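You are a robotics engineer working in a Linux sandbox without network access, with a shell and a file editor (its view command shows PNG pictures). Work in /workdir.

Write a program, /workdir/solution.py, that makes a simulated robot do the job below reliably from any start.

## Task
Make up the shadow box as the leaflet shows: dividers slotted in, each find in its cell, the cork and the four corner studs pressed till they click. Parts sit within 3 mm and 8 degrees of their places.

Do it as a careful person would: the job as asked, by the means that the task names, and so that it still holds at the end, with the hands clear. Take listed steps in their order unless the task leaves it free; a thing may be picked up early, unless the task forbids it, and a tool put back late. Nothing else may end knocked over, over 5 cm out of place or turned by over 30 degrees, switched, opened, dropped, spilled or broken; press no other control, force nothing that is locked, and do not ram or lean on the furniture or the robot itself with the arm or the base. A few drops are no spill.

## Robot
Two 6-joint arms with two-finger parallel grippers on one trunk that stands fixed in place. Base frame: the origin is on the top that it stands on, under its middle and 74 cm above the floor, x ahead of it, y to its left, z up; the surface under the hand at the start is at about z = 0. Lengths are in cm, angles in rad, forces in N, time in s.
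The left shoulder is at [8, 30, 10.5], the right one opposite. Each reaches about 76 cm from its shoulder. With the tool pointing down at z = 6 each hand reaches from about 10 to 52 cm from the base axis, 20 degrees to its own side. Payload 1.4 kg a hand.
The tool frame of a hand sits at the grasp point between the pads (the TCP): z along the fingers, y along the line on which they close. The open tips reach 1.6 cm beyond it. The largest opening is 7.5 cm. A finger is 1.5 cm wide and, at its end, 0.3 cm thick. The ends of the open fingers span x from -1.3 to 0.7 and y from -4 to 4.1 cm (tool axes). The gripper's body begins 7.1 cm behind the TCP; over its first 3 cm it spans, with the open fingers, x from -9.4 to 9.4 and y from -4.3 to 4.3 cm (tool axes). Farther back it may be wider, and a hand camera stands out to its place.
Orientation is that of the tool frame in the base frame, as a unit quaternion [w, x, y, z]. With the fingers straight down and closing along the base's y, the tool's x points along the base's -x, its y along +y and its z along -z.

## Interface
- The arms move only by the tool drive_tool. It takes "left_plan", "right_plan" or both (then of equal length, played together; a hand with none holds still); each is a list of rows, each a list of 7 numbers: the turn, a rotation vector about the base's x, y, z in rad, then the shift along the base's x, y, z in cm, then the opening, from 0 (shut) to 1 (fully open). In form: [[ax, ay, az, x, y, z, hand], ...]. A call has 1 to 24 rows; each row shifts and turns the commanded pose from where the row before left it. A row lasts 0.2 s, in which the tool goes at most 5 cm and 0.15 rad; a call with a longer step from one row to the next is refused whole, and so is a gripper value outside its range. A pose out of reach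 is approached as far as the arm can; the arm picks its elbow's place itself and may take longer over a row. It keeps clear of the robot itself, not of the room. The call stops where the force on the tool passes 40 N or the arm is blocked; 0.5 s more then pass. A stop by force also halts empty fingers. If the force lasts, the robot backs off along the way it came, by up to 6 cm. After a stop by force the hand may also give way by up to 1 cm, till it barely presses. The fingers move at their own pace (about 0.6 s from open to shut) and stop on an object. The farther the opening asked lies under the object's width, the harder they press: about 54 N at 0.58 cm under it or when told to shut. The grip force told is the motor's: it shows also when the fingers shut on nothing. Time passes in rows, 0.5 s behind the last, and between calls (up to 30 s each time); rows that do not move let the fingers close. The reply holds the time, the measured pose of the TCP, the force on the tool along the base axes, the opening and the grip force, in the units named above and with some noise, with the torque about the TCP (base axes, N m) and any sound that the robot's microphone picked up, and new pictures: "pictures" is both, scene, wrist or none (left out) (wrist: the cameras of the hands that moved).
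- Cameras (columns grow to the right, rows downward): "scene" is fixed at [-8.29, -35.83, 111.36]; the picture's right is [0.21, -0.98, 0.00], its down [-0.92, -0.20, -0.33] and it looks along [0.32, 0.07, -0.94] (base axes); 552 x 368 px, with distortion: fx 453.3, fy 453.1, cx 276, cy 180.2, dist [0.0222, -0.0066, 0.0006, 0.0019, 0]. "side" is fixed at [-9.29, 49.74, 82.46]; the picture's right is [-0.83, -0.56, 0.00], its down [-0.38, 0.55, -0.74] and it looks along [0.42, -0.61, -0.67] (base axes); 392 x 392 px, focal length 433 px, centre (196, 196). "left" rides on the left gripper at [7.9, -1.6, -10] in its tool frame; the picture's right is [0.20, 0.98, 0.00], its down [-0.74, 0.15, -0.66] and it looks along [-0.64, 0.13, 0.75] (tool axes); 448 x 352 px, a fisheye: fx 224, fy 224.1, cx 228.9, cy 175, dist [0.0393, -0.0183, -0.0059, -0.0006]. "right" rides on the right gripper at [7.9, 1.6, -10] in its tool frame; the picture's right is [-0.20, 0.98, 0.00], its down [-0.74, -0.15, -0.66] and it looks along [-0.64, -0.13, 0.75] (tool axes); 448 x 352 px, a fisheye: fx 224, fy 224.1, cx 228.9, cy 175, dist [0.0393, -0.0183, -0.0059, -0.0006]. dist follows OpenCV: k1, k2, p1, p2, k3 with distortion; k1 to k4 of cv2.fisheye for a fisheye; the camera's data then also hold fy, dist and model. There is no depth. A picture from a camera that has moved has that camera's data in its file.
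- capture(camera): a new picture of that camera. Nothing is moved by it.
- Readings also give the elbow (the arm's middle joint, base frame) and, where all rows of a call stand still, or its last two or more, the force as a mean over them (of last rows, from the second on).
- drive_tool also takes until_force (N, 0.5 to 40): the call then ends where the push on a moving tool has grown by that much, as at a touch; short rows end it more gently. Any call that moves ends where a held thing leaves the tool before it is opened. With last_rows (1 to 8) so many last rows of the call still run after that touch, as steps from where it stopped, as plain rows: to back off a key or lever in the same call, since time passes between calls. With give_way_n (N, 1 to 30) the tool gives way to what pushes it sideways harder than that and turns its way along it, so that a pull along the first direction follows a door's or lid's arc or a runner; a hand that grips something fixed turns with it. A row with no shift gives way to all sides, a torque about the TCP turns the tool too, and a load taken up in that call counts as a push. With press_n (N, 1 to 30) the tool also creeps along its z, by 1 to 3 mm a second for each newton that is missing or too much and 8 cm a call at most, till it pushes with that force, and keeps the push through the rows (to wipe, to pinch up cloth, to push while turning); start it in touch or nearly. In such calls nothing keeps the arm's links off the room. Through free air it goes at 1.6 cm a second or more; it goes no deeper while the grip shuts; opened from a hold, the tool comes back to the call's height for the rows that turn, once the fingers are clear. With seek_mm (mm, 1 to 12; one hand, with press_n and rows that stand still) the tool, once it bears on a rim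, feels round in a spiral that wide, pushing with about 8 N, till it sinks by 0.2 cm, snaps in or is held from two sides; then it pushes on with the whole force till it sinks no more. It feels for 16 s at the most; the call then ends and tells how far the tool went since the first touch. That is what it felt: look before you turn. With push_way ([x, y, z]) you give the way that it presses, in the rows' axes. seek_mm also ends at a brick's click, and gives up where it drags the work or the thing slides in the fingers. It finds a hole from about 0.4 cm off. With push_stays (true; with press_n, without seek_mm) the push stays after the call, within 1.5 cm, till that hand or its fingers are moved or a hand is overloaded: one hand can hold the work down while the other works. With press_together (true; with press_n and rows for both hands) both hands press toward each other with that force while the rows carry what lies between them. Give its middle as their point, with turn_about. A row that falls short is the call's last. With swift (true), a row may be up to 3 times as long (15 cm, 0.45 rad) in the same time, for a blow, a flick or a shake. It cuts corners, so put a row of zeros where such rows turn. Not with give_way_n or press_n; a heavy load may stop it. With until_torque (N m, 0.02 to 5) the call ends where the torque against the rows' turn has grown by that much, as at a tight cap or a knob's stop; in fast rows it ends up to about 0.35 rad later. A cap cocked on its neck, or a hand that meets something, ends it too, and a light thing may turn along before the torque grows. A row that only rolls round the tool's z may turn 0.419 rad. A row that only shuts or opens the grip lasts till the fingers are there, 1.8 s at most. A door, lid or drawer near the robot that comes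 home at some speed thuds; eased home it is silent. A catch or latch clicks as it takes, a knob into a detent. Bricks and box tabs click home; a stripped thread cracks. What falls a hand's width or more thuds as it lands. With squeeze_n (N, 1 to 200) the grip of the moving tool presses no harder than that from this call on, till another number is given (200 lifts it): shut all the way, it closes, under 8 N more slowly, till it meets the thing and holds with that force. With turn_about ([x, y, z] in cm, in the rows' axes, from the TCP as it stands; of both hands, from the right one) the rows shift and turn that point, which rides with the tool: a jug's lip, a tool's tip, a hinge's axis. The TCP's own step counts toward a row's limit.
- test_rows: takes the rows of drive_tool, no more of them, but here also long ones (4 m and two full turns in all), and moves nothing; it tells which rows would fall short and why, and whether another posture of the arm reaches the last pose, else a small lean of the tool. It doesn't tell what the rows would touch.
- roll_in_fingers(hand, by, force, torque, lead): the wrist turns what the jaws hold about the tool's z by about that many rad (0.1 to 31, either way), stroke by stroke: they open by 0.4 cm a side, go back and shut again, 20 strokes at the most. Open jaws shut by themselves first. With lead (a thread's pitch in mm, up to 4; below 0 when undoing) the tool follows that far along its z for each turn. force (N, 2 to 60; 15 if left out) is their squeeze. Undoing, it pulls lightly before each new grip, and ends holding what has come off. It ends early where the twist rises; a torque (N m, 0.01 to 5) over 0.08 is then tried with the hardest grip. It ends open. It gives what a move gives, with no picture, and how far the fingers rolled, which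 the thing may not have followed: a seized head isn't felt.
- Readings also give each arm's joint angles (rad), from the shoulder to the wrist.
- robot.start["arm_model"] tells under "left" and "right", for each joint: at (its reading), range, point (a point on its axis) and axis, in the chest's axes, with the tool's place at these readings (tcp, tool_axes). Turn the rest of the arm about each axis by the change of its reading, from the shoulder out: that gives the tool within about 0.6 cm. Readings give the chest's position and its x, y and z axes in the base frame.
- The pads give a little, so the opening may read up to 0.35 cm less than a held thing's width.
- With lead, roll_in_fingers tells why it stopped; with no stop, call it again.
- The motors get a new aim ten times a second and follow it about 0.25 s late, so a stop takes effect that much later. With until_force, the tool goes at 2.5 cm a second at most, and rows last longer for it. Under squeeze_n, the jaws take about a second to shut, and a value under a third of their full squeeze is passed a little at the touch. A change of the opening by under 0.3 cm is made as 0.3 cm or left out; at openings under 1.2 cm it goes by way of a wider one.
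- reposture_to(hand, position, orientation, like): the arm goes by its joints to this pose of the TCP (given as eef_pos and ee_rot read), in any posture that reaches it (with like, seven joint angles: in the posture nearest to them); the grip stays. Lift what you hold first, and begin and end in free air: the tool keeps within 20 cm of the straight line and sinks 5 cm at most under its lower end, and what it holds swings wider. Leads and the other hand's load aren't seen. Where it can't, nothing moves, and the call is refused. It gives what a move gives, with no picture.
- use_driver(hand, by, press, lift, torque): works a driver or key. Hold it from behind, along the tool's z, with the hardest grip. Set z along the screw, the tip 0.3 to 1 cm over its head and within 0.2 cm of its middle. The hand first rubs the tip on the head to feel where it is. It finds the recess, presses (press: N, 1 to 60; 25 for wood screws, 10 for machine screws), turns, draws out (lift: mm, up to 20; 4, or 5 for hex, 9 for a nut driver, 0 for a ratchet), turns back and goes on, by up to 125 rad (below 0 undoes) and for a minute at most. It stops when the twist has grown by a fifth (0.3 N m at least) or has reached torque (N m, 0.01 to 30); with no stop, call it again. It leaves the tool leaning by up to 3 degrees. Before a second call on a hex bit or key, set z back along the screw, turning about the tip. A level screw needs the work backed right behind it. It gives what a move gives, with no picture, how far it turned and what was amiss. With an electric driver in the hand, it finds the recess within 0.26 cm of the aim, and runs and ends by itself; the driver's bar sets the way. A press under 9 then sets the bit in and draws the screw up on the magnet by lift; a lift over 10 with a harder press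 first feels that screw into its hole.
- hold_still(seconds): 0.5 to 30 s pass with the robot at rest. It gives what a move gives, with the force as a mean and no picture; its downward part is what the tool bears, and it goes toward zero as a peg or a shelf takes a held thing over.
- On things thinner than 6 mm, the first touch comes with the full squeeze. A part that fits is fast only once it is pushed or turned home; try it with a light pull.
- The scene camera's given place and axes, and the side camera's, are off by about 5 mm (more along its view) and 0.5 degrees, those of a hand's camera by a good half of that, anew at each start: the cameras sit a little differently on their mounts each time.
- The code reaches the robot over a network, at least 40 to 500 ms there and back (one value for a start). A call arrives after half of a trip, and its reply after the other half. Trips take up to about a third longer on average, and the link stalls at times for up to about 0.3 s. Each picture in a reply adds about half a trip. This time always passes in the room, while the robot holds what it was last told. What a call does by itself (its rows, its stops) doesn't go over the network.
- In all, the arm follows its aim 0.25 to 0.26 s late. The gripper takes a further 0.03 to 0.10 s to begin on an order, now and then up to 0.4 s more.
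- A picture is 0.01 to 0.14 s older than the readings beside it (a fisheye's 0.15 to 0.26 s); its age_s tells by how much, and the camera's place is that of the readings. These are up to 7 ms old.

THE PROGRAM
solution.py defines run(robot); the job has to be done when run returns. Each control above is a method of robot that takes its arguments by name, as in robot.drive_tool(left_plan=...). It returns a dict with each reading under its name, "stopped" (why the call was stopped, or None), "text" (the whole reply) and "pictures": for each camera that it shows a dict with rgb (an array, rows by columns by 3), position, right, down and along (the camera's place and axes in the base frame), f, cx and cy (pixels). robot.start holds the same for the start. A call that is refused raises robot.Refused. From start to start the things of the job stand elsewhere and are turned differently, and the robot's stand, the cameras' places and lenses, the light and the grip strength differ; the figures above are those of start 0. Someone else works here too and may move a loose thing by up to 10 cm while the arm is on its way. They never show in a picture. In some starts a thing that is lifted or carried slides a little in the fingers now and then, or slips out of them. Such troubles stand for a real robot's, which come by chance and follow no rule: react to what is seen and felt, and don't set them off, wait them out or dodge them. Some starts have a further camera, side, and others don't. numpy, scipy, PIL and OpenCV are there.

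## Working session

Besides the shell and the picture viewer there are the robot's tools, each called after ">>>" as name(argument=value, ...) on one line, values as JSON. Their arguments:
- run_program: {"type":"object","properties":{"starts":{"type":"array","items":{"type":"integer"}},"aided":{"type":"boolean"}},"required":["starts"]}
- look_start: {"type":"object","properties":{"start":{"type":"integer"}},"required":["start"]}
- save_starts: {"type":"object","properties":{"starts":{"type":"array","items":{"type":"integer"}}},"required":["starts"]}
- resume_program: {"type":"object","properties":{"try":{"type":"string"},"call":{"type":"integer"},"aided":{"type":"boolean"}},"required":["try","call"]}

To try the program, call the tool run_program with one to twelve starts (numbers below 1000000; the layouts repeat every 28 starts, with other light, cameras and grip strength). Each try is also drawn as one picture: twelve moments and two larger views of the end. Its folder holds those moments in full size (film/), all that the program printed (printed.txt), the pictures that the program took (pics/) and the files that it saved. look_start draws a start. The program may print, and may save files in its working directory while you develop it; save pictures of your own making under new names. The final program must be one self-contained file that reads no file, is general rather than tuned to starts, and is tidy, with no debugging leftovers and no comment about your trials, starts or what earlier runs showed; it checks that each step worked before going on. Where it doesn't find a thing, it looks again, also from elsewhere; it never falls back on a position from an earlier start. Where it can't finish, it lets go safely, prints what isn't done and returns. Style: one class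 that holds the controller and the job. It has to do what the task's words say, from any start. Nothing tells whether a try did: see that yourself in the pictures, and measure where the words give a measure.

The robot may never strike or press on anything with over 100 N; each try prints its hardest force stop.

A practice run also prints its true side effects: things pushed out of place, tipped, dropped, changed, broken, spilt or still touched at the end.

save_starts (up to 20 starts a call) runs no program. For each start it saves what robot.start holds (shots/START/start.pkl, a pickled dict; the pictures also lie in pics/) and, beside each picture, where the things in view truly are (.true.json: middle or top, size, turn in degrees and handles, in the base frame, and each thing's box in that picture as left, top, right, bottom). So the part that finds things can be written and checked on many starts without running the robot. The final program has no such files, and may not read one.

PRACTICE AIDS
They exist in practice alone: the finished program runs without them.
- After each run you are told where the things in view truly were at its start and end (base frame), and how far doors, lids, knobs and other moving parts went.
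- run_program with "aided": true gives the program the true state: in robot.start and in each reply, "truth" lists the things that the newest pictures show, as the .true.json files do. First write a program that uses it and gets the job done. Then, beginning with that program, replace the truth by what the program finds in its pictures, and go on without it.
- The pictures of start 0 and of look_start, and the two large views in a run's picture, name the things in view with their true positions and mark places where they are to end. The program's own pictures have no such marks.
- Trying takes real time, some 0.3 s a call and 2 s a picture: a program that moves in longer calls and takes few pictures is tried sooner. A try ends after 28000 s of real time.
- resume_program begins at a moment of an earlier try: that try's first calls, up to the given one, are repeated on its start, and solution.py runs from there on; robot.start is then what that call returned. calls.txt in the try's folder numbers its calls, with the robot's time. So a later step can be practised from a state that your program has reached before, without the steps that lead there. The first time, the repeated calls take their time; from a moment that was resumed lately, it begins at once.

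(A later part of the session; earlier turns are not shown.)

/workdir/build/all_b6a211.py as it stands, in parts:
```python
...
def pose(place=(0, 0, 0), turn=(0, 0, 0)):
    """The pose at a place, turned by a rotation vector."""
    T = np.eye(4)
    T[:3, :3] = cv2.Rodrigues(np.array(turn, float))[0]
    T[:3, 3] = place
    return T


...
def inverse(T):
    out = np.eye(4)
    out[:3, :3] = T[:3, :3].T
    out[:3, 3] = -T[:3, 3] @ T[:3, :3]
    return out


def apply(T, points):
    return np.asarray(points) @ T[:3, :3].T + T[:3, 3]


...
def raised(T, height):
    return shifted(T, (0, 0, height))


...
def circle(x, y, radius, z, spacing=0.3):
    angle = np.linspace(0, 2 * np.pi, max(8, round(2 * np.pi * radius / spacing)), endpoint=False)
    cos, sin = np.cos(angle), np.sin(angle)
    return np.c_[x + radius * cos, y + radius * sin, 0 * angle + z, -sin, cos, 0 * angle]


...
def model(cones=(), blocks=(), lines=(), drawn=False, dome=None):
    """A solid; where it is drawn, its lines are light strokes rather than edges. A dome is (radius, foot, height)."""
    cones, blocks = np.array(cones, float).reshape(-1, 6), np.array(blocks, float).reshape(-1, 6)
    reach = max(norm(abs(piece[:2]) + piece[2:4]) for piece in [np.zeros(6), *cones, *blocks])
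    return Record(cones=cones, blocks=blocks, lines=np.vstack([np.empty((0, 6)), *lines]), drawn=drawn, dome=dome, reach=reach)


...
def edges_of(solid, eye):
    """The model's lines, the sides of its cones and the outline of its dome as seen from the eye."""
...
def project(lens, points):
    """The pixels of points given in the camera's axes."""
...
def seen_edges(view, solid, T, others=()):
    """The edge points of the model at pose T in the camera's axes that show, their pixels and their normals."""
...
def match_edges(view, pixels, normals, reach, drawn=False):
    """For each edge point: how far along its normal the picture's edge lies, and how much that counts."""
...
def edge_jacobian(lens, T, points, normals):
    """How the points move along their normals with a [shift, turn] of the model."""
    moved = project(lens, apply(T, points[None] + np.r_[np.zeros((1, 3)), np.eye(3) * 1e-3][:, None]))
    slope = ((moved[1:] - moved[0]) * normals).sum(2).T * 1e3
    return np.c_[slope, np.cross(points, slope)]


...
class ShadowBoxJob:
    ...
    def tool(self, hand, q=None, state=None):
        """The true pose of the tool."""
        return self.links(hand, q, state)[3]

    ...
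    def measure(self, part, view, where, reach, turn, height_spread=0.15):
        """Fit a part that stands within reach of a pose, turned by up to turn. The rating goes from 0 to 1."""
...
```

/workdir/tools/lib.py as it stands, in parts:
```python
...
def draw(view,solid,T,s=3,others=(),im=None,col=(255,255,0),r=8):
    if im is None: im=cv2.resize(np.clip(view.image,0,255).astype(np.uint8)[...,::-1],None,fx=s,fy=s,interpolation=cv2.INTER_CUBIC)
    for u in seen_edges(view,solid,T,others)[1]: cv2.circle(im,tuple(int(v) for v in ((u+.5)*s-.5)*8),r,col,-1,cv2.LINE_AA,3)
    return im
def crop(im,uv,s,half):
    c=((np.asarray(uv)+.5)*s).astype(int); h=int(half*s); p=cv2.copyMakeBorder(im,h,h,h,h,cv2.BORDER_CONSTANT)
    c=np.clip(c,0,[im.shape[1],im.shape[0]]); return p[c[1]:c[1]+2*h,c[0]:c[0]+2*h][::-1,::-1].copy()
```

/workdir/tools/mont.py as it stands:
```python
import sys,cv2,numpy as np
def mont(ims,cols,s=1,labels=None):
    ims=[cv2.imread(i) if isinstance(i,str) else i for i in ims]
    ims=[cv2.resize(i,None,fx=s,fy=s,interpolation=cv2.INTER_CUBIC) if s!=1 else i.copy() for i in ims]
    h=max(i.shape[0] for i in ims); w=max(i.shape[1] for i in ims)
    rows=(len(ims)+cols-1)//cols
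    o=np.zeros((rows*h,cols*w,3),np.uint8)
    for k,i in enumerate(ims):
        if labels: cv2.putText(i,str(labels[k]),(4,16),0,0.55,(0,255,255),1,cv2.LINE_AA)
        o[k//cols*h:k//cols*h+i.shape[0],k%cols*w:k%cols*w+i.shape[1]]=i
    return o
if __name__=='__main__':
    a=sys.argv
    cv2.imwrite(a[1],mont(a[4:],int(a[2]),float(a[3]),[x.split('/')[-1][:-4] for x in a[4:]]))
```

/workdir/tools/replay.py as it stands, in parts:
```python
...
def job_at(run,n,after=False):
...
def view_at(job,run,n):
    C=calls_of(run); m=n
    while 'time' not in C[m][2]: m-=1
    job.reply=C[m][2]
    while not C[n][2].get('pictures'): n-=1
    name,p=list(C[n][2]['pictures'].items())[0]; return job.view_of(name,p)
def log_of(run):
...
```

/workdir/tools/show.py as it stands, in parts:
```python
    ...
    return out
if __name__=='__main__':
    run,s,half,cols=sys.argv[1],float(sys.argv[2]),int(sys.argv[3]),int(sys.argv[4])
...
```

View /workdir/v/a.png

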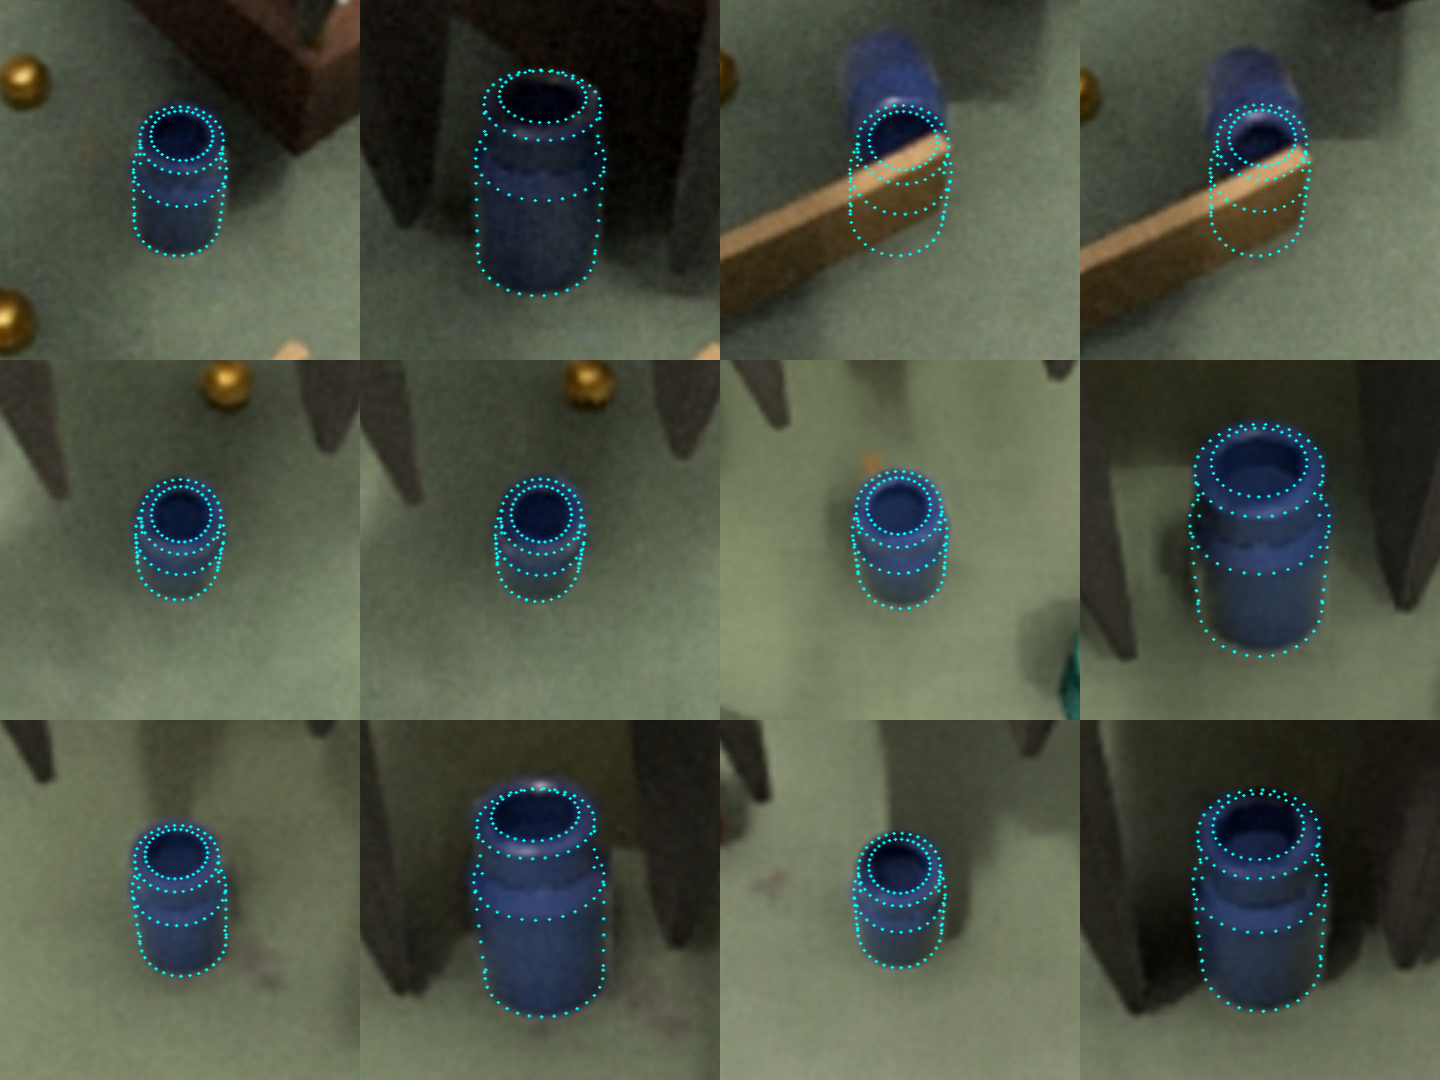

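```bash
cd /workdir/tools; cat > prof.py <<'E'
# prof.py : profile fit of turned parts on the low pick views
from replay import *
from scipy.optimize import least_squares
def views(kindname,runs,per=1):
    out=[]; kind=[k for k in KINDS if k.name==kindname][0]
    for run in runs:
        L=log_of(run); got=0
        for i,(n,line,k,hand) in enumerate(L):
            if k is kind and line.startswith('measure '+kindname) and L[i-1][1].startswith('table') and float(line.split('[')[0].split()[-1])>.5 and got<per:
                job=job_at(run,n); v=view_at(job,run,n); job.held=None; h=float(L[i-1][1].split()[1])
                part=min([p for p in job.parts if p.kind is kind and p.pose is not None],key=lambda p:norm(p.pose[:2,3]-job.tool(v.hand)[:2,3]))
                r=job.measure(part,v,raised(part.pose,h),1.5,0.05,0.01); v.clear=np.minimum(v.clear,255); out.append((v,r.pose)); got+=1
    return out
def refine(make,p,V,sig=0.1):
    p=np.array(p,float); p0=p.copy(); Ts=[T for _,T in V]
    for it in range(8):
        S=make(p); H=np.eye(len(p))/sig**2; g=(p0-p)/sig**2; sh=[]
        for i,(v,_) in enumerate(V):
            r=fit(v,S,Ts[i],[.3,.3,.005,.005,.005,1e-4],(2,1.5)); Ts[i]=r.pose; sh.append(r.share)
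            eye=inverse(r.pose)[:3,3]; E=edges_of(S,eye); pts,px,nm=seen_edges(v,S,r.pose); idx=[np.abs(E[:,:3]-q).sum(1).argmin() for q in pts]
            m,w=match_edges(v,px,nm,2); J=[]
            for k in range(len(p)):
                E2=edges_of(make(p+np.eye(len(p))[k]*1e-4),eye)
                J.append(((project(v.lens,apply(r.pose,E2[idx,:3]))-px)*nm).sum(1)*1e4 if len(E2)==len(E) else 0*m)
            J=np.array(J).T; K=edge_jacobian(v.lens,r.pose,pts,nm)[:,:2]; W=w**2/(1+(m/.5)**2)
            P=np.diag(W)-(K*W[:,None])@np.linalg.solve(K.T@(K*W[:,None])+1e-3*np.eye(2),(K*W[:,None]).T); H+=J.T@P@J; g+=J.T@P@m
        p=p+np.linalg.solve(H,g)
    print(p.round(3),np.round(sh,2)); S=make(p)
    return [crop(draw(v,S,T,4,r=8),project(v.lens,apply(T,(0,0,1.3))),4,45) for (v,_),T in zip(V,Ts)]
def tm(cones,rings,n): return model([(0,0,*c) for c in cones],lines=[circle(0,0,1,0,2*np.pi/k)*(r,r,1,1,1,1)+(0,0,z,0,0,0) for (r,z),k in zip(rings,n)])
if __name__=='__main__':
    runs=[f'017_start{n}' for n in(1,4,5,10,11,17)]+['015_start3','015_start5','015_start4','014_start0','014_start2']
    V=views('bottle',runs)
    ims=refine(lambda p:tm([(p[0],p[0],0,2.05),(p[1],p[1],2.05,2.75),(p[3],p[3],2.75,p[4])],[(p[7],p[8]),(p[1],p[2]),(p[3],p[4]),(p[5],p[6])],[28,20,24,20]),[.96,.68,2.32,.81,2.97,.6,3.1,.94,0],V)[:8]
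    V=views('thimble',runs)
    ims+=refine(lambda p:tm([(p[0],p[1],0,p[2])],[(p[3],p[4]),(p[5],p[2])],[28,20]),[.93,.62,2.13,.93,0,.605],V)[:4]
    while len(ims)%4: ims.append(ims[0]*0)
    cv2.imwrite('/workdir/v/a.png',np.vstack([np.hstack(ims[i:i+4]) for i in range(0,len(ims),4)]))
E
python3 prof.py
```

```text
[0.998 0.776 2.313 0.837 3.026 0.574 3.036 0.94  0.   ] [0.8  0.76 0.75 0.78 0.83 0.61 0.63 0.7  0.9 ]
[ 0.988  0.593  2.14   0.955 -0.004  0.605] [0.69 0.69 0.89 0.63 0.71 0.97]
```

View /workdir/v/a.png

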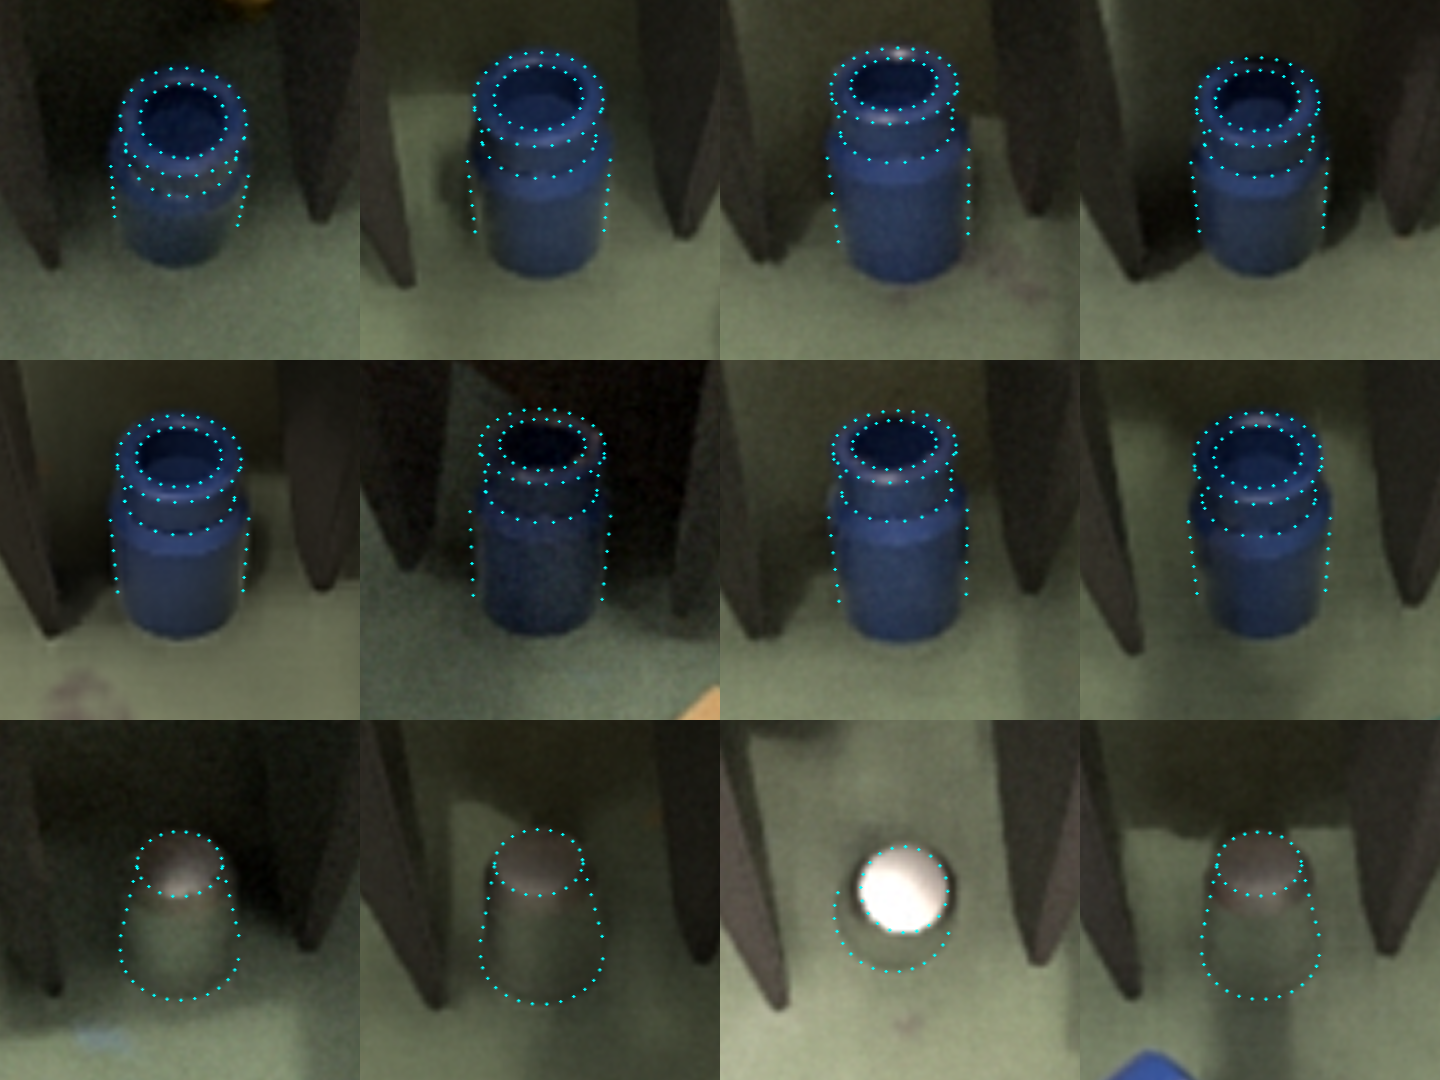

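```bash
cd /workdir; ls; wc -l src/*; cat solution.py; cat tools/sol_full.py; cat tools/lib.py
```

```text
build
pics
runs
shots
solution.py
src
start0
tools
v
  104 src/a_geometry.py
  116 src/b_arm.py
  103 src/c_models.py
  146 src/d_vision.py
  211 src/e_things.py
  189 src/f_search.py
  405 src/m_job.py
  100 src/n_find.py
   91 src/o_plan.py
  117 src/p_pick.py
  222 src/q_put.py
 1804 total
import sys; sys.path.insert(0,'/workdir/tools')
from devjob import *
class X(Dev):
    tried=False
    def press(s,hand,T):
        if s.held.part.kind.name=='corner stud' and not s.tried:
            s.tried=True; s.log('EXPERIMENT'); al=flat_pose(0,0,yaw_of(T))
            for a in [(.3,0),(.15,0),(0,0),(-.15,0),(-.3,0),(0,.15),(0,-.15),(0,0)]:
                G=shifted(T,apply(al,(*a,0)))
                s.settle(hand,raised(G,1.05),0.06); s.glide(hand,raised(G,0.1),step=.3,still=1)
        return super().press(hand,T)
def run(robot):
    job=X(Rec(robot)); job.log(SOURCE); job.survey()
    for kind in KINDS:
        if kind.name in('bottle','cork','thimble','domino','mask','corner stud') and not job.install(kind):
            print('failed',kind.name)
            if job.held: break
    job.park('left'); job.park('right')
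import sys; sys.path.insert(0,'/workdir/tools')
from devjob import *
def run(robot):
    job=Dev(Rec(robot)); job.log(SOURCE); job.log(job.survey())
    for kind in KINDS:
        if not job.install(kind):
            print('failed',kind.name)
            if job.held: break
    job.park('left'); job.park('right')
# dev loader: executes the source pieces in one namespace
import glob as _g, pickle, sys, time, json, os
import hashlib as _h
_src=''.join(open(_f).read() for _f in sorted(_g.glob('/workdir/src/[a-z]_*.py'))) if not os.environ.get('SRC') else open(os.environ['SRC']).read()
_f='/workdir/build/all_%s.py'%_h.md5(_src.encode()).hexdigest()[:6]
if not os.path.exists(_f): open(_f,'w').write(_src)
exec(compile(_src,_f,'exec'),globals()); SOURCE=_f
np.set_printoptions(precision=3,suppress=True,linewidth=170)
from mont import mont
def draw(view,solid,T,s=3,others=(),im=None,col=(255,255,0),r=8):
    if im is None: im=cv2.resize(np.clip(view.image,0,255).astype(np.uint8)[...,::-1],None,fx=s,fy=s,interpolation=cv2.INTER_CUBIC)
    for u in seen_edges(view,solid,T,others)[1]: cv2.circle(im,tuple(int(v) for v in ((u+.5)*s-.5)*8),r,col,-1,cv2.LINE_AA,3)
    return im
def crop(im,uv,s,half):
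    c=((np.asarray(uv)+.5)*s).astype(int); h=int(half*s); p=cv2.copyMakeBorder(im,h,h,h,h,cv2.BORDER_CONSTANT)
    c=np.clip(c,0,[im.shape[1],im.shape[0]]); return p[c[1]:c[1]+2*h,c[0]:c[0]+2*h][::-1,::-1].copy()
```

```bash
cd /workdir; cat src/a_geometry.py src/b_arm.py src/c_models.py
```

```text
"""Make up the shadow box: slot in the dividers, set each find in its cell, press in the cork and the studs.

The hand cameras do the measuring. Each arm is calibrated against the box, each part is fitted as a
solid model on the table, in the fingers and in its place, and the soft arm is servoed onto the target.
Lengths are in cm and angles in rad; poses are 4 x 4 matrices.
"""
from functools import lru_cache
from types import SimpleNamespace as Record

import cv2
import numpy as np
from scipy.ndimage import gaussian_filter1d
from scipy.optimize import linear_sum_assignment

cv2.setNumThreads(1)
norm = np.linalg.norm
DEG = np.pi / 180
HANDS = ("left", "right")
OTHER = {"left": "right", "right": "left"}


# ---------------------------------------------------------------------------------------------- poses

def pose(place=(0, 0, 0), turn=(0, 0, 0)):
    """The pose at a place, turned by a rotation vector."""
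    T = np.eye(4)
    T[:3, :3] = cv2.Rodrigues(np.array(turn, float))[0]
    T[:3, 3] = place
    return T


def flat_pose(x, y, yaw=0.0, z=0.0):
    return pose((x, y, z), (0, 0, yaw))


def inverse(T):
    out = np.eye(4)
    out[:3, :3] = T[:3, :3].T
    out[:3, 3] = -T[:3, 3] @ T[:3, :3]
    return out


def apply(T, points):
    return np.asarray(points) @ T[:3, :3].T + T[:3, 3]


def turn_of(T):
    """The rotation vector of a pose."""
    return cv2.Rodrigues(T[:3, :3])[0].ravel()


def offset(A, B):
    """Pose B in the axes of pose A, as [shift, turn]."""
    D = inverse(A) @ B
    return np.r_[D[:3, 3], turn_of(D)]


def nudged(T, step):
    """The pose moved by [shift, turn] in its own axes."""
    return T @ pose(step[:3], step[3:])


def shifted(T, shift):
    """The pose moved along the axes that it is given in."""
    return pose(shift) @ T


def raised(T, height):
    return shifted(T, (0, 0, height))


def yaw_of(T):
    return np.arctan2(T[1, 0], T[0, 0])


def tilt_of(T):
    return np.arccos(np.clip(T[2, 2], -1, 1))


def levelled(T, z=0.0):
    return flat_pose(T[0, 3], T[1, 3], yaw_of(T), z)


def wrap(angle, period=2 * np.pi):
    return (angle + period / 2) % period - period / 2


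def tool_pose(place, yaw, lean=0.0):
    """The tool pointing down, its camera looking along yaw, its fingers leaning that way by lean."""
    return pose(place, (0, 0, yaw)) @ pose(turn=(0, np.pi - lean, 0))


def pose_from_reading(place, quaternion):
    w, v = quaternion[0], np.array(quaternion[1:], float)
    return pose(place, v / max(norm(v), 1e-9) * 2 * np.arctan2(norm(v), w))


def pose_from_axes(place, axes):
    u, _, vt = np.linalg.svd(np.array(axes, float).T)
    T = pose(place)
    T[:3, :3] = u @ vt
    return T


# ------------------------------------------------------------------------------------------------ arm

SHOULDER = {"left": np.array([6, 30, 10.5]), "right": np.array([6, -30, 10.5])}
MIRROR = {"left": np.diag([1.0, -1, 1, 1]), "right": np.eye(4)}
JOINT_LOW = np.array([-2.583, -1.536, 0.035, -1.536, 0.035, -2.059])
JOINT_HIGH = np.array([3.019, 2.059, 3.054, 1.536, 3.107, 2.059])
JOINT_STIFFNESS = np.array([8000, 8000, 6500, 750, 1000, 1000])  # N cm per rad
UPPER_ARM, FOREARM, WRIST = 26.4, np.array([-6, 0, 24.5]), 7.4
TCP_FROM_WRIST = np.array([4.4, 0, 16.63])
CAMERA_MOUNT = pose_from_axes((7.88, 1.63, -10), [(-0.203, 0.9792, 0), (-0.7384, -0.153, -0.6568),
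                                                  (-0.6431, -0.1334, 0.754)])
CAMERA = {"right": CAMERA_MOUNT, "left": MIRROR["left"] @ CAMERA_MOUNT @ np.diag([-1.0, 1, 1, 1])}
FULL_OPENING = 7.5
TIP = 1.6  # how far the fingertips reach beyond the TCP
QUARTER_TURN = pose(turn=(-np.pi / 2, 0, 0))


def forward(hand, q):
    """The poses of the upper arm, the forearm, the wrist and the tool at these joint angles."""
    upper = pose(turn=(0, 0, q[0])) @ pose((2, 0, 0), (0, q[1], 0))
    fore = upper @ pose((0, 0, UPPER_ARM), (0, q[2], 0))
    wrist = fore @ pose(FOREARM, (0, q[3], 0))
    tool = wrist @ pose((0, 0, WRIST), (q[4], 0, 0)) @ pose(turn=(0, q[5], 0)) @ QUARTER_TURN @ pose(TCP_FROM_WRIST)
    return pose(SHOULDER[hand]) @ MIRROR[hand] @ np.array([upper, fore, wrist, tool]) @ MIRROR[hand]


def joints_for(hand, T):
    """The joint angles that give this tool pose, or None where it is too far."""
    T = MIRROR[hand] @ shifted(T, -SHOULDER[hand]) @ MIRROR[hand]
    wrist = apply(T, -TCP_FROM_WRIST)
    azimuth = np.arctan2(wrist[1], wrist[0])
    T = pose(turn=(0, 0, -azimuth)) @ T
    pitch, swing = np.arctan2(T[0, 2], T[2, 2]) % (2 * np.pi), np.arccos(np.clip(T[1, 2], -1, 1))
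    roll = (pose(turn=(0, pitch, 0)) @ pose(turn=(swing, 0, 0))).T[:3, :3] @ T[:3, 0]
    out, up = np.hypot(*wrist[:2]) - 2 - WRIST * np.sin(pitch), wrist[2] - WRIST * np.cos(pitch)
    length = norm(FOREARM)
    cosine = (out ** 2 + up ** 2 - UPPER_ARM ** 2 - length ** 2) / (2 * UPPER_ARM * length)
    if abs(cosine) > 1:
        return None
    bend = np.arccos(cosine)
    shoulder = np.arctan2(out, up) - np.arctan2(length * np.sin(bend), UPPER_ARM + length * cosine)
    elbow = bend - np.arctan2(FOREARM[0], FOREARM[2])
    return np.array([azimuth, shoulder, elbow, pitch - shoulder - elbow, swing, np.arctan2(-roll[2], roll[0])])


def joint_margin(q):
    """How far the joints are from their ends and the elbow from being stretched."""
    return -1.0 if q is None else min((q - JOINT_LOW).min(), (JOINT_HIGH - q).min(), q[2] - 0.45)


def joint_errors(errors, q):
    """How far the links stand from the motors' readings: six offsets and four sags under gravity."""
    upper, fore, hand = np.sin(np.cumsum(q[1:4]))
    return errors[:6] + [0, errors[6] * upper + errors[7] * fore, errors[8] * fore, errors[9] * hand, 0, 0]


def finger_points(opening, sections):
    """Corners of both fingers in the tool's axes; a section is (z, back x, thickness)."""
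    return np.array([[[(x, side * (opening / 2 + y), z) for x in (0.66, back) for y in (0, thickness)]
                      for z, back, thickness in sections] for side in (-1, 1)])


FINGER_SECTIONS = [(1.6, -0.5, 0.27), (0.7, -1.25, 0.39), (-0.3, -2.1, 0.56), (-1.25, -3.0, 0.73), (-3.2, -4.7, 1.55),
                   (-5.3, -6.4, 2.45), (-7.2, -8.0, 2.45)]
TIP_CORNERS = np.array([(0.63, 0, TIP), (-0.5, 0, TIP), (-3.0, 0, -1.25)])
# Spheres round the links: (index in forward(), x, y, z, radius).
LINK_SPHERES = np.array([(0, 0, 0, 3, 4.5), (0, 0, 0, 8, 4), (0, 0, 0, 13, 4), (0, 0, 0, 19, 4.2), (0, 0, 0, 26.4, 5),
                         (1, -6, 0, 3, 4.8), (1, -6, 0, 11, 3.8), (1, -6, 0, 18, 3.8),
                         (2, 0, 0, 0, 4.2), (2, 0, 0, 7.4, 4), (2, -6, 0, 7.7, 3.3), (3, -4.4, 0, -12, 3.5), (3, 3.5, 0, -11.5, 1.5),
                         *[(3, 9.2, y, -11.8, 1.8) for y in (-1.7, 1.7)],
                         *[(3, x, y, -8.2, 2.4) for x in (-7.4, -1) for y in (-2.6, 2.6)]])
HAND_SPHERES = LINK_SPHERES[:, 0] >= 2
FINGER_SPHERES = np.array([(x, y, z, radius) for y in (-1.7, 1.7) for x, z, radius in ((0, 0.3, 1.2), (-0.8, -3.2, 2.5), (-4, -5.2, 2.8))])
# The arms' feet and the mast: (x, y, z, radius).
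FIXED_SPHERES = np.array([*[(6, y, z, 4.8) for y in (-30, 30) for z in (2, 6.5, 11)], (0, 0, 1, 5.8), (0, 0, 6, 4.7),
                          *[(-0.37 * (z - 8), 0, z, 2.8) for z in range(12, 64, 4)]])
# How much wider than these spheres the robot takes its parts to be when it keeps clear of itself.
HAND_GUARD = np.array([0, 0, 1.3, 0, 0, -1.5, -1.5, 1.8, 1.8, 1.4, 1.4] + [-0.8, 0.3, 0.6] * 2)
BODY_GUARD = np.array([0, 0, 2.5] * 2 + [1.2, -0.7] + [0.3] * 13 + [0.9] + [-1.1] * 4)
PARKED = np.array([0, -0.35, 1.35, 0.5, np.pi / 2, 0])


def link_spheres(links):
    """The spheres round an arm whose links stand at these poses, as rows of (x, y, z, radius)."""
    frames = links[LINK_SPHERES[:, 0].astype(int)]
    return np.c_[np.einsum("nij,nj->ni", frames[:, :3, :3], LINK_SPHERES[:, 1:4]) + frames[:, :3, 3], LINK_SPHERES[:, 4]]


def finger_spheres(links):
    return np.c_[apply(links[3], FINGER_SPHERES[:, :3]), FINGER_SPHERES[:, 3]]


def sphere_gaps(some, others):
    return norm(some[:, None, :3] - others[:, :3], axis=2) - some[:, 3:] - others[:, 3]


def body_gaps(links):
    """The gaps from the spheres round the hand to those round the feet, the mast and its own upper arm."""
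    arm = link_spheres(links)
    return sphere_gaps(np.vstack([arm[HAND_SPHERES], finger_spheres(links)]), np.vstack([FIXED_SPHERES, arm[LINK_SPHERES[:, 0] == 0]]))


def guard_gap(hand, q):
    """About how far the arm is from where the robot would refuse to take it."""
    return (body_gaps(forward(hand, q)) - HAND_GUARD[:, None] - BODY_GUARD).min()


def finger_cloud(opening):
    """Points all over the lower part of both fingers, in the tool's axes."""
    sections = np.array(FINGER_SECTIONS)[::-1].T
    z = TIP - np.array([0, 0.3, 0.6, 1, 1.4, 1.9, 2.4, 3, 3.7, 4.5])
    x = np.linspace(0.66, np.interp(z, sections[0], sections[1]), 7)
    y = opening / 2 + np.outer([0, 1], np.interp(z, sections[0], sections[2]))
    return np.stack(np.broadcast_arrays(x[:, None], np.r_[y, -y], z), -1).reshape(-1, 3)


# --------------------------------------------------------------------------------------- solid models
# A model is a union of upright cones (x, y, bottom radius, top radius, bottom, top) and blocks
# (x, y, half length, half width, bottom, top), with sampled lines (point, direction) for its other edges.

def line(a, b, spacing=0.4):
    a, b = np.array(a, float), np.array(b, float)
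    count = max(1, round(norm(b - a) / spacing))
    along = (np.arange(count)[:, None] + 0.5) / count
    return np.c_[a + (b - a) * along, np.tile((b - a) / norm(b - a), (count, 1))]


def outline(corners, z, spacing=0.4, closed=True):
    ends = zip(corners, [*corners[1:], corners[0]] if closed else corners[1:])
    return np.vstack([line((*a, z), (*b, z), spacing) for a, b in ends])


def rectangle(x, y, a, b, z, spacing=0.6):
    return outline([(x - a, y - b), (x + a, y - b), (x + a, y + b), (x - a, y + b)], z, spacing)


def circle(x, y, radius, z, spacing=0.3):
    angle = np.linspace(0, 2 * np.pi, max(8, round(2 * np.pi * radius / spacing)), endpoint=False)
    cos, sin = np.cos(angle), np.sin(angle)
    return np.c_[x + radius * cos, y + radius * sin, 0 * angle + z, -sin, cos, 0 * angle]


def block_edges(x, y, a, b, bottom, top, spacing=0.6):
    corners = [line((x + i * a, y + j * b, bottom), (x + i * a, y + j * b, top), spacing)
               for i in (-1, 1) for j in (-1, 1)]
    return np.vstack([rectangle(x, y, a, b, bottom, spacing), rectangle(x, y, a, b, top, spacing), *corners])


def model(cones=(), blocks=(), lines=(), drawn=False, dome=None):
    """A solid; where it is drawn, its lines are light strokes rather than edges. A dome is (radius, foot, height)."""
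    cones, blocks = np.array(cones, float).reshape(-1, 6), np.array(blocks, float).reshape(-1, 6)
    reach = max(norm(abs(piece[:2]) + piece[2:4]) for piece in [np.zeros(6), *cones, *blocks])
    return Record(cones=cones, blocks=blocks, lines=np.vstack([np.empty((0, 6)), *lines]), drawn=drawn, dome=dome, reach=reach)


def turned_model(cones, rings, dome=None):
    """A round solid from cones (bottom radius, top radius, bottom, top) and its sharp rings (radius, z)."""
    lines = [circle(0, 0, radius, z, min(0.22, radius / 5)) for radius, z in rings]
    return model([(0, 0, *cone) for cone in cones], lines=lines, dome=dome)


def edges_of(solid, eye):
    """The model's lines, the sides of its cones and the outline of its dome as seen from the eye."""
    found = [solid.lines]
    if solid.dome:
        radius, foot, height = solid.dome
        scale = np.array([radius, radius, height])
        sight = (eye - (0, 0, foot)) / scale
        across = np.cross(sight, (0, 0, 1)) + (1e-9, 0, 0)
        rim = circle(0, 0, 1, 0, 0.2).reshape(-1, 2, 3) @ pose_from_axes((0, 0, 0), [across, np.cross(sight, across), sight])[:3, :3].T
        rim = (rim * scale).reshape(-1, 6) + (0, 0, foot, 0, 0, 0)
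        found.append(rim[rim[:, 2] > foot])
    for x, y, low, high, bottom, top in solid.cones:
        away = eye[:2] - (x, y)
        touching = (low + (high - low) * (eye[2] - bottom) / (top - bottom)) / max(norm(away), 1e-6)
        if abs(touching) < 1:
            for angle in np.arctan2(away[1], away[0]) + np.array([-1, 1]) * np.arccos(touching):
                cos, sin = np.cos(angle), np.sin(angle)
                found.append(line((x + low * cos, y + low * sin, bottom), (x + high * cos, y + high * sin, top), 0.35))
    return np.vstack(found)


def hides(solid, eye, points, swell=-0.03):
    """Which of the points the model, grown by swell, hides from the eye."""
    sight = eye - points
    sight[np.abs(sight) < 1e-9] = 1e-9
    hidden = np.zeros(len(points), bool)
    if len(solid.blocks):
        x, y, a, b, bottom, top = solid.blocks.T
        ends = [(corner[None] - points[:, None]) / sight[:, None]
                for corner in (np.c_[x - a, y - b, bottom] - swell, np.c_[x + a, y + b, top] + swell)]
        hidden |= (np.maximum(np.minimum(*ends).max(2), 0) < np.minimum(np.maximum(*ends).min(2), 1)).any(1)
    if len(solid.cones):
        x, y, low, high, bottom, top = solid.cones.T
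        ends = [(z - points[:, 2:]) / sight[:, 2:] for z in (bottom - swell, top + swell)]
        first, last = np.maximum(np.minimum(*ends), 0), np.minimum(np.maximum(*ends), 1)
        dx, dy = points[:, :1] - x, points[:, 1:2] - y
        nearest = -(dx * sight[:, :1] + dy * sight[:, 1:2]) / (sight[:, :2] ** 2).sum(1, keepdims=True)
        for t in (first, last, np.clip(nearest, first, last)):
            radius = low + (high - low) * np.clip((points[:, 2:] + t * sight[:, 2:] - bottom) / (top - bottom), 0, 1)
            hidden |= ((first < last) & (np.hypot(dx + t * sight[:, :1], dy + t * sight[:, 1:2]) < radius + swell)).any(1)
    return hidden


def distance_to(solid, points):
    """The distance of each point from the model; below zero inside it."""
    gaps = []
    x, y, z = (points[:, i:i + 1] for i in range(3))
    if len(solid.blocks):
        cx, cy, a, b, bottom, top = solid.blocks.T
        gaps.append(np.stack([abs(x - cx) - a, abs(y - cy) - b, np.maximum(bottom - z, z - top)]))
    if len(solid.cones):
        cx, cy, low, high, bottom, top = solid.cones.T
        side = np.hypot(x - cx, y - cy) - np.maximum(low, high)
        gaps.append(np.stack([side, np.minimum(side, 0), np.maximum(bottom - z, z - top)]))
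    gaps = np.concatenate(gaps, 2)
    return (norm(np.maximum(gaps, 0), axis=0) + np.minimum(gaps.max(0), 0)).min(1)
```

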